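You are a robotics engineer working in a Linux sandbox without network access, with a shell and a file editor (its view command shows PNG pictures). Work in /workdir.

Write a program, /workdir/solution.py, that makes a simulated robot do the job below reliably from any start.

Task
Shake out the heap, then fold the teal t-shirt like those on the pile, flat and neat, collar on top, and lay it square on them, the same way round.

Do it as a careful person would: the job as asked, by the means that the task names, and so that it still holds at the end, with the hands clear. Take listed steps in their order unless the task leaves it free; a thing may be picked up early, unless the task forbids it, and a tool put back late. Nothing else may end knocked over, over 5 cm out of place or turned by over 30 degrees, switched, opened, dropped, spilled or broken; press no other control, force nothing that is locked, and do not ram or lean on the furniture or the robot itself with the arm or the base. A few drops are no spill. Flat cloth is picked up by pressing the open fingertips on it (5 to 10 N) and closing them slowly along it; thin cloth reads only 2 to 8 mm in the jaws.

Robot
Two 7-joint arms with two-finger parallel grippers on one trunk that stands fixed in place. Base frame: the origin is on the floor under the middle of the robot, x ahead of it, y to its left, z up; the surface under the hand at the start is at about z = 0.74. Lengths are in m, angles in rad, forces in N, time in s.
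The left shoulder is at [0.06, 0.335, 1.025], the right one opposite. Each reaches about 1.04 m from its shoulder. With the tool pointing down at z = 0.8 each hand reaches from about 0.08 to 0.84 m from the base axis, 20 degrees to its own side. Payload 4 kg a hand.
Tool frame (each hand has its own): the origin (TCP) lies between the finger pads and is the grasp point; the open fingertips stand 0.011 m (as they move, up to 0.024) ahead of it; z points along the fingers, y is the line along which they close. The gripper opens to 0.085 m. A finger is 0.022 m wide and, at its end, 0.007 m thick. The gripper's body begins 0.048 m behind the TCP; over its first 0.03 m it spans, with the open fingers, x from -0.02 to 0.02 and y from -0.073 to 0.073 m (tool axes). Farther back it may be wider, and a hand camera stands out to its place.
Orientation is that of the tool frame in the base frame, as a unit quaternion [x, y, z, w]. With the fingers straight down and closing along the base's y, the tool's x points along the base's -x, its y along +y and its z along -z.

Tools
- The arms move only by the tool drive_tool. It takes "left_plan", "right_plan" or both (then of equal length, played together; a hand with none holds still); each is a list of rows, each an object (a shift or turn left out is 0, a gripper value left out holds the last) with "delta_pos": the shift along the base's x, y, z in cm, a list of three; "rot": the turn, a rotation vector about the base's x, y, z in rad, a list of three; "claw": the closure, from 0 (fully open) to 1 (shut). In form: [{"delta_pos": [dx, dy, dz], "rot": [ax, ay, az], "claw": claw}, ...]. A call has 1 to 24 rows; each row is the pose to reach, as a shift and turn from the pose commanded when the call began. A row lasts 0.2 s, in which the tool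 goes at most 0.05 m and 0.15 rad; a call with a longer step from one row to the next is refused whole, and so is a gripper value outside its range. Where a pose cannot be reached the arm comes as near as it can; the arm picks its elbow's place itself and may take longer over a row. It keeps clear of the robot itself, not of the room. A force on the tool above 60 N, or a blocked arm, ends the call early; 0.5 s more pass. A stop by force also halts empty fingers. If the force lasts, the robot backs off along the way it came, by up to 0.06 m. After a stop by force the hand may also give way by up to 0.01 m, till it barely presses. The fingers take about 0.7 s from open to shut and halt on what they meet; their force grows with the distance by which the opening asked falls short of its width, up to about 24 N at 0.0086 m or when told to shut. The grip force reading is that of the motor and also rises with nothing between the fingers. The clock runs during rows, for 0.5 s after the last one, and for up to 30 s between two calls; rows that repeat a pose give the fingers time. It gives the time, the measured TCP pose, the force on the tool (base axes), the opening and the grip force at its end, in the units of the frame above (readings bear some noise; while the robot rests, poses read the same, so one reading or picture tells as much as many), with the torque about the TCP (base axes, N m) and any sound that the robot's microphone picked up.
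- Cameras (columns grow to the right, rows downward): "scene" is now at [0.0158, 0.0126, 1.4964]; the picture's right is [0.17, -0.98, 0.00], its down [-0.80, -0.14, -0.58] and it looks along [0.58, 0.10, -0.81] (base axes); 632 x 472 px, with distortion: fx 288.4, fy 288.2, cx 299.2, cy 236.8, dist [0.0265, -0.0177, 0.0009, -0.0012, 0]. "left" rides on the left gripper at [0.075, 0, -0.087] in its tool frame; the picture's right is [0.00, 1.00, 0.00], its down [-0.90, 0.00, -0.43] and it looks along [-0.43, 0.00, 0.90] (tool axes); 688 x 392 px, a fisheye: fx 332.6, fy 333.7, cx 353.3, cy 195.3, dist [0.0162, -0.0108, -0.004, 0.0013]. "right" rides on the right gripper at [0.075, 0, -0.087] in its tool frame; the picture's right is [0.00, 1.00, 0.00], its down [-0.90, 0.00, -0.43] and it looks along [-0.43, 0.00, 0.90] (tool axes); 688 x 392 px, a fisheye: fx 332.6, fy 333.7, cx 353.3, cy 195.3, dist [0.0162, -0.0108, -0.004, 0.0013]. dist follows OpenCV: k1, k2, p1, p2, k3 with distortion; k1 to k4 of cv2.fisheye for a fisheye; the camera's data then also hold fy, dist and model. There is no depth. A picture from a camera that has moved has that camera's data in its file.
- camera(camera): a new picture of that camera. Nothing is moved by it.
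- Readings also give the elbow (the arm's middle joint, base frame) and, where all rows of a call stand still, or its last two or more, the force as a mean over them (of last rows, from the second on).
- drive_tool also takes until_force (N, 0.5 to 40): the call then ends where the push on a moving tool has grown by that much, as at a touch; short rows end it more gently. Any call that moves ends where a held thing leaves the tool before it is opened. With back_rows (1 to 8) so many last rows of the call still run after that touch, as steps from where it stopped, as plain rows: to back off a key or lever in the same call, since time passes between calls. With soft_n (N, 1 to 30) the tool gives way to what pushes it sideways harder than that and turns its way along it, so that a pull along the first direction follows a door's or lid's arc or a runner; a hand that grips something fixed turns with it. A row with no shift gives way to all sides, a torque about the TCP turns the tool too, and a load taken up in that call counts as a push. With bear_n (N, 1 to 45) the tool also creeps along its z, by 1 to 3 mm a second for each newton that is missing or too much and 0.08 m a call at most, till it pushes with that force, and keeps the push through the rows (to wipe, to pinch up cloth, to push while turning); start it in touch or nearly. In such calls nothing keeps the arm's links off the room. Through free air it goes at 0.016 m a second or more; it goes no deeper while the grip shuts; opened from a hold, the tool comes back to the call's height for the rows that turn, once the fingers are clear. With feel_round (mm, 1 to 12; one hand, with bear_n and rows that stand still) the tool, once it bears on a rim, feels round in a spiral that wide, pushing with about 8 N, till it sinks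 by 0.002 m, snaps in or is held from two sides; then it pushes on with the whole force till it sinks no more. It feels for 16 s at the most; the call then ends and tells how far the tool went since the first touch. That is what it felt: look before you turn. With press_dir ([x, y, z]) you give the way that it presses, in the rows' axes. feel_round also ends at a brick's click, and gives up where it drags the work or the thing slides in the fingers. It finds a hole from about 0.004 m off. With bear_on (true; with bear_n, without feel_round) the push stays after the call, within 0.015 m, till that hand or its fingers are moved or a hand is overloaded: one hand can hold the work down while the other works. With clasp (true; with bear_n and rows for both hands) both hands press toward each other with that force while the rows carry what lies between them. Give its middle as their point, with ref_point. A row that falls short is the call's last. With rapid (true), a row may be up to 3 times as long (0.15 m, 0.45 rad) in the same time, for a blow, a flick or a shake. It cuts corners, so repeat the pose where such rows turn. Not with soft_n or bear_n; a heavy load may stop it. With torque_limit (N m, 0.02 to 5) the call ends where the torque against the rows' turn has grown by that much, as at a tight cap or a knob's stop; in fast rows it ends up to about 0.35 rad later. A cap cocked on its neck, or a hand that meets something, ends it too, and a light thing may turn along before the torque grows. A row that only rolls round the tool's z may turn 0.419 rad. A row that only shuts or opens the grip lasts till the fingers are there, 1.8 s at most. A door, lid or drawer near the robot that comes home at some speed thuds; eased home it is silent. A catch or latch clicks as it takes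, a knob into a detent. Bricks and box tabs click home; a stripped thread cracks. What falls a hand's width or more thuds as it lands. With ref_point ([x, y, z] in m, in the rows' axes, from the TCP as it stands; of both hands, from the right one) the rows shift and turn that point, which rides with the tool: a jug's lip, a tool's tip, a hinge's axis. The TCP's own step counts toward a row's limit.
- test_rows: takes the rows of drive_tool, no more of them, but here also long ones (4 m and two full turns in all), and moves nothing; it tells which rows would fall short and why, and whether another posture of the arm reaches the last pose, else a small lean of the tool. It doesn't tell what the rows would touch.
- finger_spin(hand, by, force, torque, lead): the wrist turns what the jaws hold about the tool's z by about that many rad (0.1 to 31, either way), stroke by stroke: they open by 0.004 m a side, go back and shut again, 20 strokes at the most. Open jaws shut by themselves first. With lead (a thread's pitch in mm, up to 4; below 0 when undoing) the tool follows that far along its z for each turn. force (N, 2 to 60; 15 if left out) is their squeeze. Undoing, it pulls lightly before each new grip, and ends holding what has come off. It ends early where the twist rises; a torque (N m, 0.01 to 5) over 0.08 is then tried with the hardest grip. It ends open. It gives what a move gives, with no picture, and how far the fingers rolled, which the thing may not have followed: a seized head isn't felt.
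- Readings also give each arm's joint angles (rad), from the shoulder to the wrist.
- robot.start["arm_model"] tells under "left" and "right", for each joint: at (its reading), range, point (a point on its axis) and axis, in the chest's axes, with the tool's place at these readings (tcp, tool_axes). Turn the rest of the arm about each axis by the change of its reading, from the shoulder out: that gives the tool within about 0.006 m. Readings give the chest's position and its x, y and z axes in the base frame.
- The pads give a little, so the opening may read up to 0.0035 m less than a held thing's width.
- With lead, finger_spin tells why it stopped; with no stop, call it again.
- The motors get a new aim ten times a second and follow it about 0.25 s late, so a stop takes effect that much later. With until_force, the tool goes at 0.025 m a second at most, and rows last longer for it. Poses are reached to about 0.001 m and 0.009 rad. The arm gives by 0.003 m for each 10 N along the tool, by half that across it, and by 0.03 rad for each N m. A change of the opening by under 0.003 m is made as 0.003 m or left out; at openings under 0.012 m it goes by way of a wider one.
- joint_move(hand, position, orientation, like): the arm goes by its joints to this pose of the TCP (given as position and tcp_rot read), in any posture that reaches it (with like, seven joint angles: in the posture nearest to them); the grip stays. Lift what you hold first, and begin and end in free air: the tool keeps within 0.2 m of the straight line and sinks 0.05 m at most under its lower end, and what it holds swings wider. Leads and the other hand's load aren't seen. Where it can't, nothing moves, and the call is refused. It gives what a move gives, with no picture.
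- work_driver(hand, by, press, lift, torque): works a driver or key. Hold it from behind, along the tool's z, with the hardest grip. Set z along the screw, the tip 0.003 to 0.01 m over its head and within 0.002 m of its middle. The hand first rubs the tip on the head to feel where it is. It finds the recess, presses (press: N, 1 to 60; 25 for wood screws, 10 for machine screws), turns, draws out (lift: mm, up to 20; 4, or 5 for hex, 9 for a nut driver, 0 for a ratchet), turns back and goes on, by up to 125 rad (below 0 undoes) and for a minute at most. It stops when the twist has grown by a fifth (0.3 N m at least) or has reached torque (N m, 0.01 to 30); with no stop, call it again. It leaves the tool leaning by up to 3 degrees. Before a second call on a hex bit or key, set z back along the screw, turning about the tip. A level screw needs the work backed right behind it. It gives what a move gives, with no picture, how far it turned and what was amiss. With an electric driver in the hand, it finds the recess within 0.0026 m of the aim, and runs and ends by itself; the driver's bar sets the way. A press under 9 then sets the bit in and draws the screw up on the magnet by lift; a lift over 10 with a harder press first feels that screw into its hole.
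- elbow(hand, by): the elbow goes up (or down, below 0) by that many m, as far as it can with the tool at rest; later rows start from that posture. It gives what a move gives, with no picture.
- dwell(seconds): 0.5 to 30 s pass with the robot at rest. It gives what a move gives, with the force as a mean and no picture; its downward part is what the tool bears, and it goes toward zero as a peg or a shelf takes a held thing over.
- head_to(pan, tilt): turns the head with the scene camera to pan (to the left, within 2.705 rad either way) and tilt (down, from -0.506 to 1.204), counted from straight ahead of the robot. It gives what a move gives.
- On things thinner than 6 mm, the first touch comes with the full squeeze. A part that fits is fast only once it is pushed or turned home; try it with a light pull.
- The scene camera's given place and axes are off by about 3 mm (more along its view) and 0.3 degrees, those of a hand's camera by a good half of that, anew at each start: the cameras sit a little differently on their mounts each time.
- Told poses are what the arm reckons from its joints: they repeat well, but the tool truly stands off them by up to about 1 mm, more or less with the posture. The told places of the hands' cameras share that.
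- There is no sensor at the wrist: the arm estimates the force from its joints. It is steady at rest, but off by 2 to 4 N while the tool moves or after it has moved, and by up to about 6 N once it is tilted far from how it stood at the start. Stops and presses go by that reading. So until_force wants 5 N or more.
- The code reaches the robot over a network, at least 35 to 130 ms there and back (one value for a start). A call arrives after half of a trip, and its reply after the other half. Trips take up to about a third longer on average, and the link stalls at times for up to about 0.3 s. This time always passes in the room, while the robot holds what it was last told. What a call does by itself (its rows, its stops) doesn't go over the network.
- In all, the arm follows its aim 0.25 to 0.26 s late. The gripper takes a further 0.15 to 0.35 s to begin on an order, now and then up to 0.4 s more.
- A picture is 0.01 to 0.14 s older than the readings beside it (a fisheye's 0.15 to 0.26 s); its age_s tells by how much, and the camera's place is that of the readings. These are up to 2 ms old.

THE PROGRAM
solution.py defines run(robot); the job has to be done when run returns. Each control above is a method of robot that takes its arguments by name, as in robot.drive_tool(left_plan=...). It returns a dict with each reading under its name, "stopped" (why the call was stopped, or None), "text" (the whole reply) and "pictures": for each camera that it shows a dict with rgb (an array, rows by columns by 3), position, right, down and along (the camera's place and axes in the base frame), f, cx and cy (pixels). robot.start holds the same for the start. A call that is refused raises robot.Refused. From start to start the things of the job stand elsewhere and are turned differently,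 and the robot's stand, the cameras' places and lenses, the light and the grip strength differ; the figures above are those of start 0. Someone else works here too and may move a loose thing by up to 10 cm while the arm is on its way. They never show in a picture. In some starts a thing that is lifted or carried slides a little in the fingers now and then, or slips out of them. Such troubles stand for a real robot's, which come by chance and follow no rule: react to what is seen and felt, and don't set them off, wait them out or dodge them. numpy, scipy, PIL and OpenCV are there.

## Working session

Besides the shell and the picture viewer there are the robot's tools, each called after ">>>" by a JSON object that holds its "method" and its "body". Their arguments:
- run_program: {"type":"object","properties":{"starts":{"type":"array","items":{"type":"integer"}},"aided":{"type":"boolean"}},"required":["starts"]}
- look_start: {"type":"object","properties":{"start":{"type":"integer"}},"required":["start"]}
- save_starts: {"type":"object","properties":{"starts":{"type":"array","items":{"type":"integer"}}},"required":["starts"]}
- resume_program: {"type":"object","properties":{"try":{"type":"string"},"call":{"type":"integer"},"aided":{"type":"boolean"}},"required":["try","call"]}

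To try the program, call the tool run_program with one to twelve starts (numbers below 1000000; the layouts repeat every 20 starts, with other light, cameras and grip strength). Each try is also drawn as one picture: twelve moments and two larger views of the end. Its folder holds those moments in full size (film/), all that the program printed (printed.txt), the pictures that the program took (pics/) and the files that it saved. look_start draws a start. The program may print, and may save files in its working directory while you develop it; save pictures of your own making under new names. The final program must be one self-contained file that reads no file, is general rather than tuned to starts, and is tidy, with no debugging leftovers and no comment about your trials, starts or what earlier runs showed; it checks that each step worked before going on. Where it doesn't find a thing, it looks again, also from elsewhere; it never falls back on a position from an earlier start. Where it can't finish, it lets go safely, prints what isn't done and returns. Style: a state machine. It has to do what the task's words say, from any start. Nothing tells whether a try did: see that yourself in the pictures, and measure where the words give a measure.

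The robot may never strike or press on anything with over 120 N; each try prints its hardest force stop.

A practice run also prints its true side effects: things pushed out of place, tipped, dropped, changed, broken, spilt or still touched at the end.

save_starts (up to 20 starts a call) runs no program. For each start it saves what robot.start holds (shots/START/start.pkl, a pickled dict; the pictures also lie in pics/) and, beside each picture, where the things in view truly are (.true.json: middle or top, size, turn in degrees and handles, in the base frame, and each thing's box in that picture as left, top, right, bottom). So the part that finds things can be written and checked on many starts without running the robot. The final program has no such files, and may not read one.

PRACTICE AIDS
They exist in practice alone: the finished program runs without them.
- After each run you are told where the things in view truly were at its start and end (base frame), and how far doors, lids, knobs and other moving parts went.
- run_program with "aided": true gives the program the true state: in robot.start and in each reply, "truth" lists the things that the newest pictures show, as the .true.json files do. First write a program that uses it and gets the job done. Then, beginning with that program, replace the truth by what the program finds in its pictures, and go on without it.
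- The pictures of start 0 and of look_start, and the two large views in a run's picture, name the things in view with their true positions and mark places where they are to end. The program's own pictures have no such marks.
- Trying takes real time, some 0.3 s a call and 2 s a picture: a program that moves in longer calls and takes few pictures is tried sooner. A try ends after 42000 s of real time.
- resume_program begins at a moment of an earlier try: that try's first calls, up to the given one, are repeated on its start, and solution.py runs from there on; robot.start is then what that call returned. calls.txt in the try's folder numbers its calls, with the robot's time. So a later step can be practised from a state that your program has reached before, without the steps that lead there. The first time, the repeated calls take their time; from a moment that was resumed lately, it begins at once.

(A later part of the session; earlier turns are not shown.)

```bash
cd /workdir; cat src/30_motion.py src/40_cloth.py
```

```text
# ---------------------------------------------------------------- moving the arms

HANDS = ("left", "right")
SIDE = {"left": 1, "right": -1}
OPEN = 0.085
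TIP = 0.024                                   # shut fingertips ahead of the TCP
WRIST = 0.333                                 # the wrist's middle behind the fingertips
REACH = 0.722                                 # from the shoulder to the wrist
MOST_TURN = 2.7                               # of the hand against the arm's direction
CAMERA = np.array([0.075, 0.0, -0.087])       # in the tool frame
CAMERA_TILT = 0.447
HOME_JOINTS = (0.3, 0.25, 0.0, 1.55, 0.0, 1.34, -0.3)
FINGERS_DOWN = Rotation.from_quat([1, 0, 0, 0])


class Pose(NamedTuple):
    """A hand: its fingertips' place, its camera's bearing, the way its fingers lean, and their gap."""

    xy: np.ndarray
    z: float
    turn: float
    lean: np.ndarray = np.zeros(2)
    gap: float = 0.0

    def but(self, **changes):
        return self._replace(**changes)

    def toward(self, goal, share):
        return Pose(*(np.add(a, share * np.subtract(b, a)) for a, b in zip(self, goal)))

    def rotation(self):
        return leaning(self.lean) * Rotation.from_euler("z", self.turn) * FINGERS_DOWN

    def behind(self, distance):
        """The point on the tool's axis that far behind the fingertips."""
        return np.r_[self.xy, self.z] - distance * self.rotation().apply([0, 0, 1])


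def leaning(lean):
    return Rotation.from_rotvec([lean[1], -lean[0], 0])


def step_between(start, end):
    """The TCP's shift and turn from one pose to another."""
    return end.behind(TIP) - start.behind(TIP), (end.rotation() * start.rotation().inv()).as_rotvec()


class Arms:
    """The robot's two arms, moved by poses of their fingertips."""

    def __init__(self, robot):
        self.robot = robot
        self.reading = robot.start
        self.gaps = {hand: robot.start[f"{hand}_opening"] for hand in HANDS}
        self.holding = set()
        self.shoulders = {hand: np.add(robot.start["arm_model"][hand]["point"][1], robot.start["chest position"])
                          for hand in HANDS}

    def call(self, control, **arguments):
        try:
            self.reading = getattr(self.robot, control)(**arguments)
        except self.robot.Refused as refusal:
            raise Trouble(f"the robot refused a move ({refusal})") from refusal

    def pose(self, hand):
        tool = Rotation.from_quat(self.reading[f"{hand}_tcp_rot"])
        along = tool.apply([0, 0, 1])
        lean = unit(along[:2]) * np.arccos(np.clip(-along[2], -1, 1))
        tip = np.add(self.reading[f"{hand}_position"], TIP * along)
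        return Pose(tip[:2], tip[2], bearing((leaning(lean).inv() * tool).apply([1, 0, 0])), lean, self.gaps[hand])

    def has_cloth(self, hand):
        return self.reading[f"{hand}_opening"] > 0.0008

    def within_reach(self, hand, pose):
        """The pose, turned no farther than the wrist can and leaning as much as the arm needs to get there."""
        away = unit(pose.xy - self.shoulders[hand][:2])
        for extra in np.arange(0, 1.3, 0.01):
            leant = pose.but(lean=pose.lean + extra * away)
            arm = leant.behind(WRIST) - self.shoulders[hand]
            if np.linalg.norm(arm) < REACH:
                return leant.but(turn=np.clip(pose.turn, bearing(arm) - MOST_TURN, bearing(arm) + MOST_TURN))
        raise Trouble(f"a place is out of the {hand} arm's reach")

    def rows(self, ways, pace=0.042, spin=0.13):
        """Poses of all hands, one row apart, along their ways."""
        rows = [{hand: self.pose(hand) for hand in ways}]
        for goals in zip(*ways.values()):
            start = rows[-1]
            goals = {hand: self.within_reach(hand, goal) for hand, goal in zip(ways, goals)}
            count = 1
            for hand, goal in goals.items():
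                shift, turn = (8 * np.linalg.norm(part)
                               for part in step_between(start[hand], start[hand].toward(goal, 1 / 8)))
                count = max(count, int(np.ceil(max(shift / pace, turn / spin))))
            rows += [{hand: start[hand].toward(goal, (i + 1) / count) for hand, goal in goals.items()}
                     for i in range(count)]
        return rows[1:]

    def drive(self, rows, **options):
        """One call of drive_tool. Returns why it stopped, if it did."""
        plans = {}
        for hand in rows[0]:
            start = self.pose(hand)
            steps = [(*step_between(start, row[hand]), row[hand].gap) for row in rows]
            plans[f"{hand}_plan"] = [{"delta_pos": (100 * shift).tolist(), "rot": turn.tolist(),
                                      "claw": float(np.clip(1 - gap / OPEN, 0, 1))} for shift, turn, gap in steps]
            self.gaps[hand] = float(rows[-1][hand].gap)
        self.call("drive_tool", **plans, **options)
        return self.reading["stopped"]

    def miss(self, row):
        return max(np.linalg.norm(pose.behind(TIP) - self.reading[f"{hand}_position"]) for hand, pose in row.items())

    def check_grips(self):
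        empty = {hand for hand in self.holding if not self.has_cloth(hand)}
        if empty:
            self.holding -= empty
            raise Trouble("the cloth isn't in the fingers")

    def move(self, ways, pace=0.042, **options):
        """Takes each hand through its poses, all hands in step, and checks that they got there."""
        rows = self.rows(ways, pace)
        for _ in range(8):
            part = rows[:24]
            stopped = self.drive(part, **options)
            self.check_grips()
            if stopped and "left the tool" in stopped:
                rows = rows[int(np.argmin([self.miss(row) for row in part])):]
            elif stopped or self.miss(part[-1]) > 0.012:
                raise Trouble(f"a hand didn't get to its place ({stopped or 'it fell short'})")
            elif len(rows) > len(part):
                rows = rows[len(part):]
            else:
                return
        raise Trouble("a move was stopped again and again")

    def go_home(self):
        """Both hands above the table, elbows up, cameras on the far side."""
        for hand in HANDS:
            pose = Pose(np.array([0.45, 0.2 * SIDE[hand]]), 1.03, 0.0)
            self.call("joint_move", hand=hand, position=pose.behind(TIP).tolist(),
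                      orientation=pose.rotation().as_quat().tolist(), like=list(HOME_JOINTS))

    def raise_elbows(self, hands=HANDS):
        """Brings elbows that have swung aside back over the line from shoulder to wrist."""
        for hand in hands:
            arm = unit((self.pose(hand).behind(WRIST) - self.shoulders[hand])[:2])
            elbow = np.subtract(self.reading[f"{hand}_elbow"], self.shoulders[hand])
            if abs(arm[0] * elbow[1] - arm[1] * elbow[0]) > 0.06:
                self.call("elbow", hand=hand, by=0.3)

    def picture(self, hand):
        reply = self.robot.camera(camera=hand)
        return dict(reply["pictures"][hand], tool_rot=self.reading[f"{hand}_tcp_rot"],
                    tool_position=np.array(self.reading[f"{hand}_position"]))

    def scene(self):
        return self.robot.camera(camera="scene")["pictures"]["scene"]

    def aim_cameras(self, eyes):
        """Takes the hands' cameras to these places, looking straight down."""
        level = Pose(np.zeros(2), 0.0, 0.0, np.array([CAMERA_TILT, 0.0]), OPEN)
        offset = level.behind(TIP) + level.rotation().apply(CAMERA)
        self.move({hand: [level.but(xy=eye[:2] - offset[:2], z=eye[2] - offset[2])] * 2 for hand, eye in eyes.items()})
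        self.raise_elbows(eyes)

    def look_from(self, eyes):
        self.aim_cameras(eyes)
        return [self.picture(hand) for hand in eyes]


# ---------------------------------------------------------------- handling cloth

HOVER = 0.04
PRESS = 7.0
HANG = 0.39                                   # a height from which the whole shirt hangs free
CAMERAS_OUT = {hand: SIDE[hand] * np.pi / 2 for hand in HANDS}
PARKING = {"left": np.array([0.5, 0.45]), "right": np.array([0.62, -0.32])}


class Grip(NamedTuple):
    """Where the open fingers are set down, and where they meet."""

    start: Pose
    end: np.ndarray


def turn_across(axis, wanted):
    """The hand's turn, near the wanted one, at which its fingers close along an axis."""
    return wanted + wrap(2 * (bearing(axis) + np.pi / 2 - wanted)) / 2


def edge_grip(point, inward, turn, z=TABLE_Z + 0.005, depth=0.02, margin=0.013, lean=np.zeros(2)):
    """One finger stays on the cloth while the other sweeps the edge against it."""
    start = Pose(point + (depth - margin) / 2 * inward, z, turn_across(inward, turn), lean, depth + margin)
    return Grip(start, point + depth * inward)


def tip_grip(point, outward, turn):
    """The fingers close on a pointed end from both sides."""
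    start = Pose(point - 0.014 * outward, TABLE_Z + 0.006, turn_across(outward[::-1] * (1, -1), turn), gap=0.045)
    return Grip(start, start.xy)


class Hold(NamedTuple):
    """Cloth between the hands: their distance, each one's turn while they face ahead, and their lean to the right."""

    span: float
    turns: dict
    slant: float = 0.0

    def poses(self, centre, z, facing=0.0, leans=(0.0, 0.0)):
        """The leans, left and right, are toward the way the hands face."""
        ahead, left = axes(facing)
        return {hand: Pose(centre + SIDE[hand] * self.span / 2 * left, z, turn + facing,
                           leans[HANDS.index(hand)] * ahead - self.slant * (1.15 if hand == "left" else 1) * left)
                for hand, turn in self.turns.items()}

    def ways(self, *stations):
        return in_turn(*(self.poses(*station) for station in stations))


def in_turn(*poses):
    """Each hand's way through a series of poses of all hands."""
    return {hand: [step[hand] for step in poses] for hand in poses[0]}


def facing_of(left, right):
    """The way that two hands at these places face."""
    return wrap(bearing(left - right) - np.pi / 2)


def crossing(poses):
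    """The hand nearer to the robot, and how far to its own side it has to go to be out from under the other arm."""
    near, far = sorted(poses, key=lambda hand: poses[hand].xy[0])
    ahead, aside = poses[far].xy - poses[near].xy
    room = poses[near].xy[1] - WALL_Y - 0.16 if near == "right" else np.inf
    return near, max(0.0, min(0.22 + SIDE[near] * aside, 0.25, room)) if ahead > 0.08 else 0.0


class Folder(Arms):
    """The ways in which the hands pick up, shake, lay and fold cloth."""

    def poses(self, hands=HANDS):
        return {hand: self.pose(hand) for hand in hands}

    def hover(self, grips, clear):
        """Brings the open fingers over their grips; a hand that must pass under the other arm comes in low."""
        above = {hand: grip.start.but(z=grip.start.z + HOVER) for hand, grip in grips.items()}
        aside = {hand: pose.but(z=pose.z + clear) for hand, pose in above.items()}
        if len(grips) == 2:
            near, depth = crossing(above)
            aside[near] = aside[near].but(xy=above[near].xy + (0, SIDE[near] * depth))
        self.move(in_turn(aside, above))
        self.raise_elbows(grips)

    def pinch(self, grips):
        """Presses the fingertips on the cloth, closes them along it and checks that they hold it."""
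        self.move({hand: [grip.start] for hand, grip in grips.items()}, pace=0.03)
        for _ in range(4):
            self.drive([self.poses(grips)] * 3, bear_n=PRESS)
            if all(self.reading[f"{hand}_force"][2] > PRESS / 2 for hand in grips):
                break
        down = self.poses(grips)
        shut = {hand: pose.but(xy=grips[hand].end, gap=0.0) for hand, pose in down.items()}
        rows = [{hand: pose.toward(shut[hand], step / 4).but(gap=pose.gap * (1 - step / 5))
                 for hand, pose in down.items()} for step in (1, 2, 3, 4)]
        if self.drive(rows + [shut] * 2, bear_n=PRESS):
            self.drive([{hand: self.pose(hand).but(xy=pose.xy, gap=0.0) for hand, pose in shut.items()}] * 3)
        self.holding = set(grips)
        self.move({hand: [pose.but(z=pose.z + 0.008)] for hand, pose in self.poses(grips).items()})

    def release(self, hands, away=np.zeros(2), gap=0.03):
        """Opens the fingers and draws them off the cloth's edge, then up."""
        self.holding -= set(hands)
        self.move({hand: [pose.but(gap=gap), pose.but(gap=gap, xy=pose.xy + 0.012 * away, z=pose.z + 0.02),
                          pose.but(gap=gap, xy=pose.xy + 0.02 * away, z=pose.z + HOVER + 0.01)]
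                   for hand, pose in self.poses(hands).items()})

    def part(self):
        """Takes a hand that is under the other arm out to its own side."""
        near, depth = crossing(self.poses())
        if depth > 0.1:
            pose = self.pose(near)
            self.move({near: [pose.but(xy=pose.xy + (0, SIDE[near] * depth), lean=np.zeros(2))]})

    def park(self, hand):
        """Takes an empty hand out of the other one's way."""
        self.part()
        self.move({hand: [Pose(PARKING[hand], TABLE_Z + 0.3, 0.0, gap=0.03)]})
        self.raise_elbows([hand])

    def stretch(self, hold, centre, z, most):
        """Parts the hands until the cloth between them is taut."""
        stopped = self.drive(self.rows(hold._replace(span=most).ways((centre, z))), until_force=6)
        self.check_grips()
        now = self.poses()
        return hold._replace(span=np.linalg.norm(now["left"].xy - now["right"].xy) - (0.035 if stopped else 0.02))

    def shake(self, hold, centre, z):
        rest = hold.poses(centre, z)
        flicks = [hold.poses(centre + (0.03 * way, 0), z + 0.045 * way) for way in (1, -1) * 4]
        self.move(in_turn(rest))
        self.move(in_turn(*flicks, *[rest] * 4), pace=0.14, rapid=True)

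    def trail(self, hold, end, facing, way, height, run, z=TABLE_Z, first=(0, 0), last=(0, 0)):
        """Draws the hanging cloth along a way while lowering it, so that it trails out flat, and lets go."""
        self.move(hold.ways((end - (run - 0.06) * way, z + height - 0.02, facing, first),
                            (end - 0.06 * way, z + 0.04, facing, last), (end, z + 0.008, facing, last)))
        self.release(hold.turns, way)

    def fold_over(self, landings, z, lean):
        """Carries the held edge over in an arc to where it is to land and lets go; back again if a hand loses it."""
        starts, ways = self.poses(landings), {}
        for hand, start in starts.items():
            across = landings[hand] - start.xy
            ways[hand] = [start.but(xy=start.xy + across * (1 - np.cos(angle)) / 2,
                                    z=start.z + (z - start.z) * angle / np.pi
                                    + 0.43 * np.linalg.norm(across) * np.sin(angle),
                                    lean=-lean * unit(across) * angle / np.pi)
                          for angle in np.linspace(0, np.pi, 9)[1:]]
        try:
            self.move(ways, pace=0.035)
        except Trouble:
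            if len(self.holding) == 1:
                self.move({hand: way[-2::-1] + [starts[hand]] for hand, way in ways.items()}, pace=0.035)
            raise
        self.release(landings, unit(across), gap=0.022)
```

```bash
cd /workdir; cat src/50_job.py; cat dev/tail.py dev/x1.py
```

```text
# ---------------------------------------------------------------- the job

EYE_Z = TABLE_Z + 0.5
WORK_MIDDLE = np.array([0.48, 0.09])
HANDY = Frame(np.array([0.29, 0.0]), np.radians(20))   # a lie at which the two arms keep out of each other's way
PACKAGE_SPAN = 0.124                                   # between the hands on the folded shirt
MOST_STEPS, MOST_TROUBLES = 90, 12


class State(enum.Enum):
    SURVEY = enum.auto()
    EXAMINE = enum.auto()
    DRAW_OUT = enum.auto()
    SHAKE_OUT = enum.auto()
    LAY_OUT = enum.auto()
    FOLD_SIDE = enum.auto()
    FOLD_HEM = enum.auto()
    STACK = enum.auto()
    CHECK = enum.auto()
    RECOVER = enum.auto()
    GIVE_UP = enum.auto()
    DONE = enum.auto()


NEXT_FOLD = (State.FOLD_SIDE, State.FOLD_SIDE, State.FOLD_HEM, State.STACK)


def folding_place(free):
    """The frame nearest to the handy one in which the flat shirt has room all round."""
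    room = ndimage.distance_transform_edt(free) * RES
    rim = np.linspace(PATTERN, np.roll(PATTERN, 1, 0), 8).reshape(-1, 2)
    wanted = np.where(rim[:, 0] < 0.05, 0.028, 0.045)

    def cost(frame):
        cramped = np.maximum(wanted - sample(room, frame.place(rim), 1), 0).max()
        return 4 * cramped + np.linalg.norm(frame.origin - HANDY.origin) + 0.3 * abs(frame.angle - HANDY.angle)

    shifts = np.arange(-0.06, 0.061, 0.01)
    return min((Frame(HANDY.origin + shift, HANDY.angle + turn) for shift in itertools.product(shifts, shifts)
                for turn in (-0.1, -0.05, 0, 0.05, 0.1)), key=cost)


class Job:
    """The state machine. Each state is a method that returns the next state."""

    def __init__(self, robot):
        self.arms = Folder(robot)
        self.pile = None
        self.place = None                     # where the shirt is folded
        self.sight = self.mask = None         # the newest look at the shirt, and its silhouette there
        self.lie = self.frame = None
        self.on_pile = False
        self.shaken = False
        self.folds = {}
        self.let_go_at = []                   # where the shirt's ends were last laid down
        self.troubles = []

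    # ------------------------------------------------------------ looking

    def look_over(self, x, y):
        self.arms.part()
        return self.arms.look_from({hand: np.array([x, y + 0.13 * SIDE[hand], EYE_Z]) for hand in HANDS})

    def look_at_pile(self, middle):
        """The picture from straight above, and the height of the print that lies on top (or None)."""
        self.arms.aim_cameras({hand: np.array([0.6, 0.13 * SIDE[hand], EYE_Z - 0.1]) for hand in HANDS})
        eye = np.r_[middle - (0.02, 0), TABLE_Z + 0.38]
        pictures = self.arms.look_from({"right": eye, "left": eye + (-0.04, 0.26, 0.04)})
        return pictures[0], print_height(pictures, middle)

    def measure_pile(self, middle):
        """Tells whether the pile stands near this place."""
        picture, top = self.look_at_pile(middle)
        sight = top and Sight([picture], top)
        pile = sight and print_frame(sight, middle) and folded_shirt(sight)
        self.pile = pile or self.pile
        return bool(pile)

    def pile_has_moved(self):
        footprint = self.pile.footprint()
        bare = self.sight.everywhere([view.masks["bare"] for view in self.sight.views])
        return area(footprint & morph(bare, cv2.MORPH_OPEN, 0.004)) > 0.1 * area(footprint)

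    def follow_pile(self):
        """A glance of the scene camera while the hands are full: the pile may have been moved."""
        frame = print_frame(Sight([self.arms.scene()], self.pile.top), self.pile.middle())
        if frame and np.linalg.norm(frame.place(PRINT_BODY) - self.pile.frame.place(PRINT_BODY)) > 0.025:
            self.pile = self.pile._replace(frame=frame)

    def see_shirt(self, pictures):
        """Finds the shirt on the table and tells whether all of it is in view."""
        self.sight, self.on_pile = Sight(pictures, TABLE_Z + 0.004 + 0.002 * len(self.folds)), False
        parts = blobs(self.sight.cloth & ~grow(self.pile.footprint(), 0.016), 0.008)
        self.mask = ndimage.binary_fill_holes(parts[0]) if parts else None
        return bool(parts) and not (grow(self.mask, 0.006) & ~self.sight.seen).any()

    def find_shirt(self):
        pictures = []
        for x, y in ((0.45, 0.08), (0.66, 0.02), (0.38, 0.2)):
            pictures += self.look_over(x, y)
            if self.see_shirt(pictures):
                return

    def ready_to_fold(self):
        """Whether the shirt lies face down at its place with the folds made so far; finds its frame."""
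        self.frame = align(self.mask, folded_shape(**self.folds), (self.frame if self.folds else self.place).angle)
        in_place = (np.linalg.norm(self.frame.origin - self.place.origin) < 0.04
                    and abs(wrap(self.frame.angle - self.place.angle)) < 0.15)
        return ((self.folds or in_place) and area(self.sight.anywhere("orange") & self.mask) < 0.0003
                and lies_flat(self.mask, self.frame, self.folds))

    def free_tips(self):
        """The pointed ends of the shirt that lie on the table, clear of the pile."""
        beside_pile = grow(self.pile.footprint(), 0.04)
        return [tip[:2] for tip in flat_tips(self.sight, self.mask) if not sample(beside_pile, tip[0])[0]]

    def open_ends(self):
        """Pairs of ends of a recognised shirt that lie alone; held by these, it hangs with its hem free."""
        def end(point, way):
            outward = self.lie.direction(point, way)
            tip = snap(self.mask, self.lie.place(point), outward)
            return (tip, outward) if tip is not None and self.lie.depth(point) < 0.005 else None

        sleeves = [end(tip, (0.1, np.sign(tip[1]))) for tip in SLEEVE_TIPS]
        hem = [end(corner, (1, np.sign(corner[1]))) for corner in HEM_CORNERS]
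        return [pair for pair in (sleeves, *zip(sleeves, hem)) if all(pair)]

    def far_ends(self):
        """Pairs of tips, the farthest apart first, but not the pair that was last held."""
        def new(tip):
            return all(np.linalg.norm(tip[0] - place) > 0.05 for place in self.let_go_at)

        pairs = [pair for pair in itertools.combinations(self.free_tips(), 2) if any(map(new, pair))]
        return sorted(pairs, key=lambda pair: -np.linalg.norm(pair[0][0] - pair[1][0]))

    # ------------------------------------------------------------ moves that several states share

    def grasp(self, grips, clear=0.025):
        """Pinches the cloth, unless a look from close by shows that it has been moved."""
        self.arms.hover(grips, clear)
        view = View(self.arms.picture(next(iter(grips))), self.sight.z)
        inner = morph(self.mask, cv2.MORPH_ERODE, 0.008)
        if area(inner & view.masks["bare"]) > 0.001 + 0.15 * area(inner & view.masks["teal"]):
            raise Trouble("the shirt has been moved")
        self.arms.pinch(grips)

    def trail_sideways(self, hold):
        """Lays the shirt down across the robot's front, where either hand can take either end of it."""
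        end, way = np.array([max(0.28 + hold.span / 2, 0.46), 0.24]), np.array([0.0, 1.0])
        start = end - 0.40 * way
        self.arms.move(hold.ways(*((start + (WORK_MIDDLE - start) * (1 - share), TABLE_Z + HANG - 0.03 * share,
                                    -share * np.pi / 2) for share in np.linspace(0, 1, 5)[1:])))
        self.arms.trail(hold, end, -np.pi / 2, way, HANG - 0.03, 0.40, last=(0, -0.45))
        self.let_go_at = [pose.xy for pose in self.arms.poses().values()]

    def trail_alone(self, hand):
        """Draws the shirt that one hand holds out in a line across the robot's front."""
        self.arms.park(HANDS[1 - HANDS.index(hand)])
        hold, top, way = Hold(0.0, {hand: 0.0}), TABLE_Z + 0.48, np.array([0.0, SIDE[hand]])
        end = np.array([0.41, 0.06]) + 0.2 * way
        self.arms.move(hold.ways((self.arms.pose(hand).xy, top), (end - 0.42 * way, top)))
        self.arms.trail(hold, end, 0.0, way, 0.44, 0.42)
        self.folds, self.let_go_at = {}, []

    # ------------------------------------------------------------ states

    def survey(self):
        """Finds and measures the pile."""
        self.arms.go_home()
        self.place = None
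        pictures = self.look_over(0.44, 0.03)
        for x, y in ((0.66, 0.0), (0.55, -0.12), (0.6, 0.22)):
            pictures = pictures[-2:] + self.look_over(x, y)
            pile = folded_shirt(Sight(pictures, TABLE_Z + 0.035))
            if pile and self.measure_pile(pile.middle()):
                return State.EXAMINE
        raise Trouble("the pile is nowhere to be seen")

    def examine(self):
        """Looks how the shirt lies and picks the next step."""
        self.find_shirt()
        if self.pile_has_moved():
            return State.SURVEY
        if self.mask is None:
            return State.CHECK
        if self.place is None:
            bare = morph(self.sight.anywhere("bare"), cv2.MORPH_OPEN, 0.01)
            self.place = folding_place((bare | grow(self.mask, 0.02) | ~self.sight.seen) & ~self.pile.footprint())
        while self.folds and not self.ready_to_fold():
            self.folds.popitem()
        if self.folds or (self.shaken and self.ready_to_fold()):
            return NEXT_FOLD[len(self.folds)]
        self.lie = recognise(self.mask)
        if self.lie.match < 0.85:
            self.lie = None
        elif self.shaken and all(self.lie.depth(corner) < 0.005 for corner in HEM_CORNERS):
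            return State.LAY_OUT
        return State.SHAKE_OUT

    def draw_out(self):
        """One hand takes the shirt by an end, or else from above, and draws it out over the table."""
        tips = [] if self.on_pile else self.free_tips()
        if tips:
            point, outward = max(tips, key=lambda tip: np.linalg.norm(tip[0] - centroid(self.mask)))
            grip = tip_grip(point, outward, 0.0)
        else:
            thickness = ndimage.distance_transform_edt(self.mask)
            point = GRID[np.unravel_index(thickness.argmax(), CELLS)] + 0.02 * heading(2.4 * len(self.troubles))
            grip = Grip(Pose(point, (self.pile.top if self.on_pile else TABLE_Z) + 0.025, 0.0, gap=0.05), point)
        hand, other = HANDS if point[1] > WORK_MIDDLE[1] else HANDS[::-1]
        self.arms.park(other)
        self.grasp({hand: grip}, clear=0.1)
        self.trail_alone(hand)
        return State.EXAMINE

    def shake_out(self):
        """Lifts the shirt by two ends, pulls it taut, shakes it and trails it onto the table."""
        pairs = self.open_ends() if self.lie else []
        if not pairs:
            self.see_shirt(self.sight.pictures + self.look_over(0.66, 0.02))
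            pairs = [] if self.mask is None else self.far_ends()
        if not pairs or np.linalg.norm(pairs[0][0][0] - pairs[0][1][0]) < 0.14:
            return State.EXAMINE if self.mask is None else State.DRAW_OUT
        ends = dict(zip(HANDS, sorted(pairs[0], key=lambda tip: -tip[0][1])))
        self.grasp({hand: tip_grip(*tip, 0.9 * SIDE[hand]) for hand, tip in ends.items()}, clear=0.1)
        now = self.arms.poses()
        left, right = now["left"].xy, now["right"].xy
        hold, top = Hold(np.linalg.norm(left - right), CAMERAS_OUT), TABLE_Z + HANG
        halfway = hold.poses((left + right) / 4 + WORK_MIDDLE / 2, TABLE_Z + 0.2, facing_of(left, right) / 2)
        self.arms.move(in_turn({hand: pose.but(z=pose.z + 0.05) for hand, pose in now.items()},
                               {hand: pose.but(turn=(now[hand].turn + CAMERAS_OUT[hand]) / 2)
                                for hand, pose in halfway.items()}, hold.poses(WORK_MIDDLE, top)))
        hold = self.arms.stretch(hold, WORK_MIDDLE, top, most=0.49)
        self.arms.shake(hold, WORK_MIDDLE, top)
        self.shaken = True
        self.trail_sideways(hold)
        return State.EXAMINE

    def lay_out(self):
        """Takes the hem by its corners and lays the shirt out face down, collar toward the robot."""
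        ends = []
        for corner in HEM_CORNERS:
            down, out = (self.lie.direction(corner, way) for way in ((1, 0), (0, np.sign(corner[1]))))
            point = snap(self.mask, self.lie.place(corner), down + out)
            if point is None:
                self.lie = None
                return State.SHAKE_OUT
            ends.append((point, down, out))
        if face_up(self.sight, self.mask, self.lie):
            ends.reverse()
        right_way = abs(facing_of(ends[0][0], ends[1][0])) < np.radians(110)
        if not right_way:
            ends.reverse()
        facing = facing_of(ends[0][0], ends[1][0])
        grips, turns = {}, {}
        for hand, (point, down, out) in zip(HANDS, ends):
            grips[hand] = edge_grip(point - 0.009 * out, -down, 0.5 * SIDE[hand] if abs(facing) < 0.7 else 0.0)
            turns[hand] = CAMERAS_OUT[hand] * np.sign(heading(grips[hand].start.turn) @ out)
        self.grasp(grips)
        hold, top = Hold(0.27, turns), TABLE_Z + HANG
        middle = (grips["left"].end + grips["right"].end) / 2
        goal = self.place.angle if right_way else 0.0
        self.arms.move(hold.ways((middle, TABLE_Z + 0.08, facing), (middle, TABLE_Z + 0.18, (facing + goal) / 2),
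                                 (WORK_MIDDLE, top, goal)))
        if not right_way:
            self.trail_sideways(hold)
            return State.EXAMINE
        way, end = heading(goal), self.place.place((LENGTH - 0.016, 0))
        run = (end[0] - 0.205) / way[0]
        self.arms.move(hold.ways((end - (run - 0.1) * way, top, goal, (-0.15, -0.15)),
                                 (end - run * way, top, goal, (-0.25, -0.25))))
        self.arms.move(hold.ways((end - run * way, TABLE_Z + 0.34, goal, (-0.25, -0.25))))
        self.arms.trail(hold, end, goal, way, 0.34, run, first=(-0.2, -0.2))
        return State.EXAMINE

    def fold_side(self):
        """Folds one side in, by its sleeve and its corner of the hem."""
        name = "right" if self.folds else "left"
        frame, side, half = self.frame, SIDE[name], self.pile.width / 2 - 0.001
        out = side * axes(frame.angle)[1]
        hem = edge(self.mask, frame, (1, 0), *sorted((0.09 * side, 0.13 * side)))
        corner = frame.place((hem - 0.012, side * edge(self.mask, frame, (0, side), hem - 0.035, hem - 0.01)))
        sleeve = snap(self.mask, frame.place((0.1, 0.2 * side)), out, 0.06)
        if sleeve is None:
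            raise Trouble("a sleeve is hidden")
        grips = {"left": edge_grip(corner, -out, 0.0), "right": edge_grip(sleeve - 0.003 * out, -out, 0.0)}
        self.grasp(grips)
        self.folds[name] = half
        self.arms.fold_over({hand: frame.place(frame.local(grip.end) * (1, -1) + (0, side * (2 * half + 0.002)))
                             for hand, grip in grips.items()}, TABLE_Z + 0.014, lean=0.3)
        return State.EXAMINE

    def fold_hem(self):
        """Folds the hem up to the shoulders."""
        frame, length = self.frame, self.pile.length - 0.002
        hem = edge(self.mask, frame, (1, 0), -0.07, 0.07)
        grips = {hand: edge_grip(frame.place((hem, SIDE[hand] * PACKAGE_SPAN / 2)), -heading(frame.angle),
                                 CAMERAS_OUT[hand], z=TABLE_Z + 0.012) for hand in HANDS}
        self.grasp(grips)
        self.folds["length"] = length
        self.arms.fold_over({hand: frame.place(frame.local(grip.end) * (-1, 1) + (2 * length + 0.004, 0))
                             for hand, grip in grips.items()}, TABLE_Z + 0.022, lean=0.0)
        return State.EXAMINE

    def stacking_way(self):
        """The hold, facing and two ends of the way on which the package is trailed onto the pile."""
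        pile = self.pile
        facing = wrap(pile.frame.angle - np.pi)
        start, end = pile.frame.place([(-0.025, 0), (pile.length - 0.01, 0)])
        room = min(start[1], end[1]) - PACKAGE_SPAN / 2 * np.cos(facing) - WALL_Y
        return Hold(PACKAGE_SPAN, CAMERAS_OUT, np.clip((0.135 - room) / 0.11, 0, 0.45)), facing, start, end

    def stack(self):
        """Lifts the package by its folded end and trails it onto the pile, which turns it print up."""
        if not self.on_pile and not self.measure_pile(self.pile.middle()):
            return State.SURVEY
        frame, top = self.frame, self.pile.top
        if self.on_pile:
            hold, base, length = self.stacking_way()[0], top, self.pile.length + 0.012
        else:
            hold, base = Hold(PACKAGE_SPAN, CAMERAS_OUT), TABLE_Z
            length = edge(self.mask, frame, (1, 0), -0.05, 0.05)
        facing = wrap(2 * frame.angle) / 2
        self.grasp({hand: edge_grip(pose.xy, -heading(frame.angle), pose.turn, base + 0.02, 0.025, lean=pose.lean)
                    for hand, pose in hold.poses(frame.place((length, 0)), base, facing).items()})
        high = top + 0.225
        self.arms.move(hold.ways((frame.place((0.14, 0)), base + 0.1, facing), (frame.place((0.1, 0)), high, facing)))
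        hold, facing, start, end = self.stacking_way()
        self.arms.move(hold.ways((self.pile.middle(), high, facing), (start, high, facing)))
        self.follow_pile()
        hold, facing, start, end = self.stacking_way()
        self.arms.move(hold.ways((start, high, facing), (start, top + 0.16, facing)))
        self.arms.trail(hold, end, facing, -heading(facing), 0.15, np.linalg.norm(end - start), z=top + 0.008)
        return State.CHECK

    def check(self):
        """Looks whether the shirt lies smooth and square on the pile, print up."""
        pile = self.pile
        picture, top = self.look_at_pile(pile.middle())
        self.sight = Sight([picture], pile.top + 0.015)
        parts = [part for part in blobs(self.sight.cloth, 0.02) if (part & pile.footprint()).any()]
        if not parts:
            return State.SURVEY
        self.mask, self.on_pile = parts[0], True
        untouched = top is not None and abs(top - pile.top) < 0.007
        if untouched or area(self.mask & ~grow(pile.footprint(), 0.016)) > 0.015:
            return State.EXAMINE
        frame = top and print_frame(Sight([picture], top), pile.middle())
        if not frame or len(self.folds) < 3:
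            return State.DRAW_OUT
        offset = np.abs(pile.frame.local(frame.place(PRINT_BODY + (0.006, 0))) - PRINT_BODY).max()
        turn, overhang = abs(wrap(frame.angle - pile.frame.angle)), pile.overhang(self.mask)
        if offset < 0.018 and turn < 0.16 and overhang < 0.024:
            return State.DONE
        self.frame = frame
        return State.STACK if (offset > 0.012 or turn > 0.1) and overhang < 0.06 else State.DRAW_OUT

    def put_down(self):
        """Lays down whatever the hands still hold, and opens them."""
        lifted = [hand for hand in HANDS if hand in self.arms.holding and self.arms.pose(hand).z > TABLE_Z + 0.1]
        self.arms.release([hand for hand in HANDS if hand not in lifted[-1:]])
        if lifted:
            self.trail_alone(lifted[-1])

    def recover(self):
        self.put_down()
        return State.EXAMINE if self.pile else State.SURVEY

    def give_up(self):
        """Says what isn't done, lets go and lifts the hands clear."""
        stages = ("shaken out", "folded", "laid square on the pile")
        undone = stages[0 if not self.shaken else 1 if len(self.folds) < 3 else 2:]
        reason = self.troubles[-1] if len(self.troubles) >= MOST_TROUBLES else "too many steps were needed"
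        print(f"Not done: the shirt isn't {' nor '.join(undone)} ({reason}).")
        for step in (self.put_down, lambda: self.arms.release(HANDS), lambda: self.look_over(0.45, 0.08)):
            try:
                step()
            except Trouble as trouble:
                print(f"While letting go: {trouble}.")
        return State.DONE

    def run(self):
        state, steps = State.SURVEY, 0
        while state is not State.DONE:
            steps += 1
            if len(self.troubles) >= MOST_TROUBLES or (steps > MOST_STEPS and state is not State.CHECK):
                state = State.GIVE_UP
            try:
                state = getattr(self, state.name.lower())()
            except Trouble as trouble:
                self.troubles.append(str(trouble))
                state = State.RECOVER


def run(robot):
    Job(robot).run()


# ================================================================ development tail
import os, re, time, pickle, traceback
np.set_printoptions(precision=3, suppress=True, linewidth=220)
T0 = time.time()
def log(*a):
    with open('log.txt', 'a') as f: print(*a, file=f)
def startno():
    return int(re.search(r'start(\d+)', os.getcwd()).group(1))
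class Spy:
    def __init__(s, robot): s.r = robot; s.start = robot.start; s.Refused = robot.Refused; s.n = 0; s.tr = None
    def __getattr__(s, name):
        def call(**kw):
            rep = getattr(s.r, name)(**kw)
            if name != 'camera':
                s.n += 1
                who = [f.name for f in traceback.extract_stack() if f.name not in ('call', 'drive', 'move', '<module>')][-1]
                log('#%d %s/%s t=%.1f' % (s.n, who, name[:5], rep['time']), *['%s p%s F%s o%.4f g%.0f ey%.2f j7 %.1f' % (h[0].upper(), np.array(rep[h+'_position']), np.round(rep[h+'_force']), rep[h+'_opening'], rep[h+'_gripper_force'], rep[h+'_elbow'][1], rep[h+'_joint angles'][6]) for h in HANDS], 'real %.0f' % (time.time() - T0))
                if rep['stopped']: log('   !! stopped', rep['stopped'][:150])
                for l in rep['text'].split('\n'):
                    if any(k in l for k in ('short', 'leant', 'sound', 'heard', 'posture')): log('   !!', l[:200])
            for t in rep.get('truth', []) or []:
                if isinstance(t, dict) and t['name'].startswith('teal'):
                    line = '    truth %s neck %s top %s open %s' % (t['own_corners'], t['neck'], t['top_z'], t['lies_open'])
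                    if line != s.tr: log(line); s.tr = line
            return rep
        return call
def snapshot(job, tag):
    if job.sight is None: return
    job.count = getattr(job, 'count', 0) + 1
    keep = {k: getattr(job, k) for k in ('pile', 'place', 'frame', 'shaken', 'folded')}
    log('== %s' % tag, keep, 'lie', None if job.lie is None else (job.lie.values, round(job.lie.match, 3)))
    pickle.dump({'pictures': job.sight.pictures, 'mask': job.mask, 'frame': None if job.frame is None else tuple(job.frame), 'lie': None if job.lie is None else job.lie.values, 'tag': tag,
                 'pile': (tuple(job.pile.frame), *job.pile[1:]), 'place': tuple(job.place)}, open('s%02d.pkl' % job.count, 'wb'))
def traced(name):
    inner = getattr(Job, name)
    def outer(self):
        try:
            return inner(self)
        except Trouble as e:
            log('TROUBLE in', name, e); raise
        finally:
            snapshot(self, 'after ' + name)
    setattr(Job, name, outer)
def trace():
    for st in State:
        if hasattr(Job, st.name.lower()): traced(st.name.lower())
def watch(*names):
    for name in names:
        def wrap_(inner):
            def outer(self, *a, **k):
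                out = inner(self, *a, **k); self.robot.camera(camera='scene'); return out
            return outer
        setattr(Folder, name, wrap_(getattr(Folder, name)))
def stack(self):
    n = startno(); variant = {5: 'V1', 6: 'V1', 10: 'V2', 19: 'V2', 0: 'V4', 15: 'V4'}[n]; log('variant', variant)
    fr, pile, arms = self.frame, self.pile, self.arms
    d = heading(fr.angle); facing = wrap(pile.frame.angle - np.pi); way = heading(facing)
    L = edge(self.mask, fr, (1, 0), -0.05, 0.05); c0 = -edge(self.mask, fr, (-1, 0), -0.06, 0.06)
    log('package', c0, L, edge(self.mask, fr, (0, 1), 0.05, 0.15), edge(self.mask, fr, (0, -1), 0.05, 0.15))
    if variant == 'V1':
        grips = {h: edge_grip(fr.place((0.008, 0.062 * SIDE[h])), d, SIDE[h] * np.pi / 2, z=TABLE_Z + 0.02, depth=0.032) for h in HANDS}
        hold = Hold(0.124, {h: SIDE[h] * np.pi / 2 for h in HANDS})
    elif variant == 'V2':
        grips = {'right': edge_grip(fr.place((0.01, 0)), d, np.pi / 2, z=TABLE_Z + 0.02, depth=0.032)}
        hold = Hold(0.0, {'right': np.pi / 2})
        arms.move({'left': [arms.pose('left').but(xy=np.array([0.42, 0.3]))]})
    else:
        grips = {h: edge_grip(fr.place((L, 0.062 * SIDE[h])), -d, SIDE[h] * np.pi / 2, z=TABLE_Z + 0.02, depth=0.025) for h in HANDS}
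        hold = Hold(0.124, {h: SIDE[h] * np.pi / 2 for h in HANDS})
    self.grasp(grips, 0.09); arms.picture('right')
    if variant != 'V4':
        arms.move(hold.ways((fr.place((0.06, 0)), TABLE_Z + 0.10, fr.angle), (fr.place((0.14, 0)), TABLE_Z + 0.25, fr.angle))); arms.robot.camera(camera='scene')
        end = pile.frame.place((0.035, 0)); run_ = pile.length
        arms.move(hold.ways((end - run_ * way, TABLE_Z + 0.25, facing), (end - run_ * way, pile.top + 0.16, facing))); arms.robot.camera(camera='scene')
        arms.trail(hold, end, facing, way, 0.15, run_, z=pile.top + 0.008)
    else:
        arms.move(hold.ways((fr.place((0.14, 0)), TABLE_Z + 0.10, fr.angle), (fr.place((0.10, 0)), TABLE_Z + 0.26, fr.angle))); arms.robot.camera(camera='scene')
        end = pile.frame.place((pile.length - 0.02, 0)); run_ = pile.length + 0.01
        arms.move(hold.ways((pile.middle(), TABLE_Z + 0.26, facing), (end + run_ * way, TABLE_Z + 0.26, facing), (end + run_ * way, pile.top + 0.16, facing))); arms.robot.camera(camera='scene')
        arms.trail(hold, end, facing, -way, 0.15, run_, z=pile.top + 0.008)
    if variant != 'V2':
        arms.move({'left': [Pose(np.array([0.5, 0.1]), 1.0, 0.0, gap=OPEN)]})
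    self.sight = Sight(self.look_at_pile(pile.middle()), pile.top + 0.02)
    arms.look_from({'right': np.r_[pile.middle() + (-0.12, 0.12), TABLE_Z + 0.3]})
    return State.DONE
Job.stack = stack
def run(robot):
    trace(); watch('stretch', 'shake')
    job = Job(Spy(robot)); state = State.SURVEY
    try:
        for _ in range(12):
            state = getattr(job, state.name.lower())()
            if state is State.DONE: break
    except Exception:
        log(traceback.format_exc())
```

```bash
cd /workdir; cat dev/mock.py dev/lib.py dev/piles.json; echo; cat /tmp/m4.py; echo ------; cat /tmp/m6.py; ls runs | tail -30
```

```text
import sys,pickle; sys.path.insert(0,'/workdir/dev')
exec(open('/workdir/dev/lib.py').read())
from kin import Arm
def segdist(a,b,c,d):
    t=np.linspace(0,1,14)[:,None]
    return np.linalg.norm((a+t*(b-a))[:,None]-(c+t*(d-c))[None],axis=2).min()
class Mock:
    class Refused(Exception): pass
    def __init__(s,start=0):
        s.st=pickle.load(open(f'/workdir/shots/{start}/start.pkl','rb')); s.A={h:Arm(s.st,h) for h in HANDS}
        s.q={h:np.array(s.st[h+'_joint angles']) for h in HANDS}; s.gap={h:0.085 for h in HANDS}; s.t=0; s.reset(); s.start=s.read()
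    def reset(s): s.clear=9; s.ey=9; s.cy=9; s.short=0; s.lean=0; s.j7=0; s.j6=0; s.lyy=-9; s.at=None
    def report(s,tag=''):
        print('%-14s clear %.3f right elbow y %.3f cam %.3f left %.3f short %.3f lean %.2f j6 %.2f j7 %.2f t %.0f'%(tag,s.clear,s.ey,s.cy,s.lyy,s.short,s.lean,s.j6,s.j7,s.t), s.at if s.clear<0.035 else ''); s.reset()
    def read(s):
        r={'stopped':None,'text':'','time':s.t,'arm_model':s.st['arm_model'],'chest position':s.st['chest position']}
        for h in HANDS:
            p,R,P,_=s.A[h].fk(s.q[h]); r.update({h+'_position':p,h+'_tcp_rot':Rotation.from_matrix(R).as_quat(),h+'_elbow':P[3],h+'_opening':max(s.gap[h],0.003),h+'_force':[0,0,0],h+'_joint angles':s.q[h]})
        return r
    def caps(s,h):
        t,R,P,_=s.A[h].fk(s.q[h]); cam=t+R@[0.07,0,-0.11]; w=s.gap[h]/2+0.02
        return [(P[1],P[3],0.055),(P[3],P[5],0.05),(P[5],t+R@[0,0,-0.09],0.048),(cam+R@[0,0.03,0],cam-R@[0,0.03,0],0.03),(t+R@[0,0,-0.09],t+R@[0,0,0.02],0.02),(t+R@[0,w,-0.06],t+R@[0,-w,-0.06],0.015)],P,R,t
    def watch(s):
        a,Pl,Rl,tl=s.caps('left'); b,Pr,Rr,tr=s.caps('right')
        c=min((segdist(p,q,u,v)-r-k,i,j) for i,(p,q,r) in enumerate(a) for j,(u,v,k) in enumerate(b))
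        if c[0]<s.clear: s.clear=c[0]; s.at=(c[1:],tl.round(2),tr.round(2))
        s.ey=min(s.ey,Pr[3][1],Pr[5][1]); s.cy=min(s.cy,b[3][0][1]-0.03,b[3][1][1]-0.03); s.lyy=max(s.lyy,Pl[3][1])
        s.lean=max(s.lean,np.arccos(min(1,-Rl[2,2])),np.arccos(min(1,-Rr[2,2]))); s.j7=max(s.j7,*[abs(s.q[h][6]) for h in HANDS]); s.j6=max(s.j6,*[abs(s.q[h][5]) for h in HANDS])
    def drive_tool(s,left_plan=None,right_plan=None,rapid=False,**kw):
        plans={h:p for h,p in (('left',left_plan),('right',right_plan)) if p}; base={h:s.A[h].fk(s.q[h])[:2] for h in plans}
        n=len(next(iter(plans.values()))); assert 1<=n<=24; last={h:(np.zeros(3),Rotation.identity()) for h in plans}; k=3 if rapid else 1
        for i in range(n):
            for h,p in plans.items():
                d=np.array(p[i]['delta_pos'])/100; R=Rotation.from_rotvec(p[i]['rot'])
                if np.linalg.norm(d-last[h][0])>0.05*k or (R*last[h][1].inv()).magnitude()>0.15*k: raise s.Refused('step too long')
                last[h]=(d,R); s.gap[h]=0.085*(1-p[i]['claw'])
                s.q[h],e=s.A[h].ik(s.q[h],base[h][0]+d,R.as_matrix()@base[h][1],it=25); s.short=max(s.short,e)
            s.watch()
        s.t+=0.2*n+0.5
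        return s.read()
    def joint_move(s,hand,position,orientation,like):
        s.q[hand],e=s.A[hand].ik(like,np.array(position),Rotation.from_quat(orientation).as_matrix()); s.t+=8; return s.read()
    def elbow(s,hand,by):
        p,R,P,_=s.A[hand].fk(s.q[hand]); u=unit(P[5]-P[1]); e=P[3]-P[1]; a=e@u; r=e-a*u; up=unit(np.array([0,0,1.])-u[2]*u); sw=np.arctan2(np.cross(up,r)@u,up@r)
        for k in np.linspace(sw,np.clip(sw,-0.17,0.17),5):
            y=(P[1]+a*u+Rotation.from_rotvec(u*k).apply(up)*np.linalg.norm(r))[1]; s.q[hand],_=s.A[hand].ik(s.q[hand],p,R,y)
        s.t+=1.4; return s.read()
    def camera(s,camera): return {'pictures':{camera:{}}}
import sys,glob; sys.path.insert(0,'/workdir/dev')
from geo import load_pic,save
for _f in sorted(glob.glob('/workdir/src/[0-7]*.py')): exec(compile(open(_f).read(),_f,'exec'))
np.set_printoptions(precision=3,suppress=True,linewidth=180)
def show(rgb,masks=(),polys=(),pts=(),box=(0.22,0.88,-0.45,0.42),sc=1.0,text=''):
    im=cv2.resize(rgb,None,fx=2,fy=2,interpolation=cv2.INTER_CUBIC)
    cols=[(255,0,0),(0,0,255),(255,0,255),(255,255,0),(0,0,0),(255,255,255)]
    px=lambda P:np.round((np.asarray(P)-ORIGIN)[...,::-1]/RES*2+0.5).astype(np.int32)
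    for k,m in enumerate(masks):
        c,_=cv2.findContours(cv2.resize(m.astype(np.uint8),None,fx=2,fy=2,interpolation=cv2.INTER_NEAREST),cv2.RETR_LIST,cv2.CHAIN_APPROX_NONE); cv2.drawContours(im,c,-1,cols[k%6],1)
    for k,p in enumerate(polys):
        if len(p): cv2.polylines(im,[px(p)],True,cols[(k+len(masks))%6],1)
    for p in pts: cv2.circle(im,tuple(int(v) for v in px(p)),4,(255,0,0),-1)
    a=px([box[0],box[2]]); b=px([box[1],box[3]])
    im=np.ascontiguousarray(im[a[1]:b[1],a[0]:b[0]][::-1,::-1])
    if sc!=1: im=cv2.resize(im,None,fx=sc,fy=sc,interpolation=cv2.INTER_AREA if sc<1 else cv2.INTER_CUBIC)
    for k,t in enumerate(text.split('\n')): cv2.putText(im,t,(3,13+14*k),0,0.42,(255,255,255),3); cv2.putText(im,t,(3,13+14*k),0,0.42,(0,0,0),1)
    return im
def sheet(ims,cols,out='/workdir/pics/a.png'):
    H=max(i.shape[0] for i in ims); W=max(i.shape[1] for i in ims)
    S=np.zeros((H*((len(ims)+cols-1)//cols),W*cols,3),np.uint8)
    for k,im in enumerate(ims): S[k//cols*H:k//cols*H+im.shape[0],k%cols*W:k%cols*W+im.shape[1]]=im
    save(out,S)
def blend(s):
    w=np.array([v.seen*(1e-3+np.exp(-np.linalg.norm(GRID-v.eye[:2],axis=-1)**2/0.01)) for v in s.views])[...,None]
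    return ((w*np.array([v.rgb for v in s.views])).sum(0)/(w.sum(0)+1e-9)).astype(np.uint8)

_lp=load_pic
def load_pic(f):
    p=_lp(f)
    if p['model']=='fisheye' and 'tool_rot' not in p:
        C=np.array([p['right'],p['down'],p['along']]).T; T=np.array([[0,1,0],[-0.9018,0,-0.4321],[-0.4321,0,0.9018]]).T
        R=Rotation.from_matrix(C@T.T); p['tool_rot']=R.as_quat(); p['tool_position']=p['position']-R.apply([0.075,0,-0.087])
    return p
{"0": [0.616, -0.29, -0.08726646259971647], "1": [0.739, -0.301, 0.10471975511965978], "2": [0.736, -0.221, 0.12217304763960307], "3": [0.709, -0.304, 0.2617993877991494], "5": [0.608, -0.243, 0.13962634015954636], "6": [0.668, -0.225, 0.4886921905584123], "9": [0.68, -0.242, -0.29670597283903605], "10": [0.608, -0.286, 0.3839724354387525], "11": [0.671, -0.222, -0.2617993877991494], "12": [0.605, -0.268, -0.4886921905584123], "13": [0.699, -0.262, 0.03490658503988659], "14": [0.687, -0.296, -0.3490658503988659], "15": [0.675, -0.258, 0.3665191429188092], "16": [0.642, -0.279, 0.5410520681182421], "17": [0.694, -0.325, -0.13962634015954636], "18": [0.625, -0.271, -0.5235987755982988], "19": [0.598, -0.277, 0.5235987755982988]}
exec(open('/workdir/dev/mock.py').read())
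import json
T=json.load(open('/workdir/dev/piles.json'))
Mock.read0=Mock.read
def read(s):
    r=s.read0(); r['left_force']=r['right_force']=[0,0,7]; return r
Mock.read=read
def grasp(self,grips,clear=0.025): self.arms.hover(grips,clear); self.arms.pinch(grips)
Job.grasp=grasp; Job.follow_pile=lambda s:None
print_height=lambda *a:None
def mp(self,middle): self.look_at_pile(middle); return True
Job.measure_pile=mp
for st in T:
    m=Mock(); j=Job(m); j.arms.go_home(); j.look_over(0.45,0.08); j.place=HANDY; m.reset()
    x,y,a=T[st]; j.pile=Pile(Frame(np.array([x,y])+0.094*heading(a),a+np.pi),0.168,0.188,0.779)
    j.frame=HANDY._replace(origin=np.array([0.3,0])); j.mask=fill(j.frame.place(folded_shape(0.085,0.085,0.188)))
    try:
        j.stack(); m.report('stack %s %.2f'%(st,j.stacking_way()[0].slant))
        j.look_at_pile(j.pile.middle()); m.report('   look')
        j.on_pile=True; j.frame=j.pile.frame; j.stack(); m.report('   again')
    except Trouble as e: print(e); m.report('fail')
------
exec(open('/tmp/m4.py').read().split('for st in T:')[0])
rng=np.random.default_rng(1)
def fresh():
    m=Mock(); j=Job(m); j.arms.go_home(); j.look_over(0.45,0.08); j.place=HANDY; m.reset()
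    x,y,a=T['6']; j.pile=Pile(Frame(np.array([x,y])+0.094*heading(a),a+np.pi),0.168,0.188,0.779); return m,j
cases=[((np.array([0.489,0.121]),heading(2.0)),(np.array([0.589,-0.07]),heading(-1.3)))]
for k in range(24):
    c=np.array([rng.uniform(0.42,0.55),rng.uniform(0.0,0.2)]); d=heading(rng.uniform(-np.pi,np.pi)); L=rng.uniform(0.14,0.45)
    cases.append(((c+L/2*d,heading(bearing(d)+rng.uniform(-0.8,0.8))),(c-L/2*d,heading(bearing(-d)+rng.uniform(-0.8,0.8)))))
for p in cases:
    m,j=fresh(); j.lie=True; j.open_ends=lambda:[p]
    j.arms.stretch=lambda h,c,z,most:h._replace(span=0.42)
    try: j.shake_out(); j.look_over(0.45,0.08)
    except Trouble as e: print(e)
    m.report('%.2f %4.0f'%(np.linalg.norm(p[0][0]-p[1][0]),np.degrees(wrap(2*bearing(p[0][0]-p[1][0])-np.pi)/2)))
for hand,xy in (('left',(0.5,0.2)),('right',(0.5,0.0)),('right',(0.7,-0.3)),('right',(0.28,0.08)),('left',(0.72,0.1))):
    m,j=fresh(); j.arms.park(HANDS[1-HANDS.index(hand)]); j.grasp({hand:Grip(Pose(np.array(xy),0.77,0.0,gap=0.05),np.array(xy))},0.1); j.trail_alone(hand); j.look_over(0.45,0.08); m.report(hand+str(xy))
002_start0
003_start0
003_start2
003_start5
004_start1
004_start3
004_start4
005_start1
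006_start17
006_start18
006_start6
007_start0
007_start10
007_start15
007_start19
007_start5
007_start6
```

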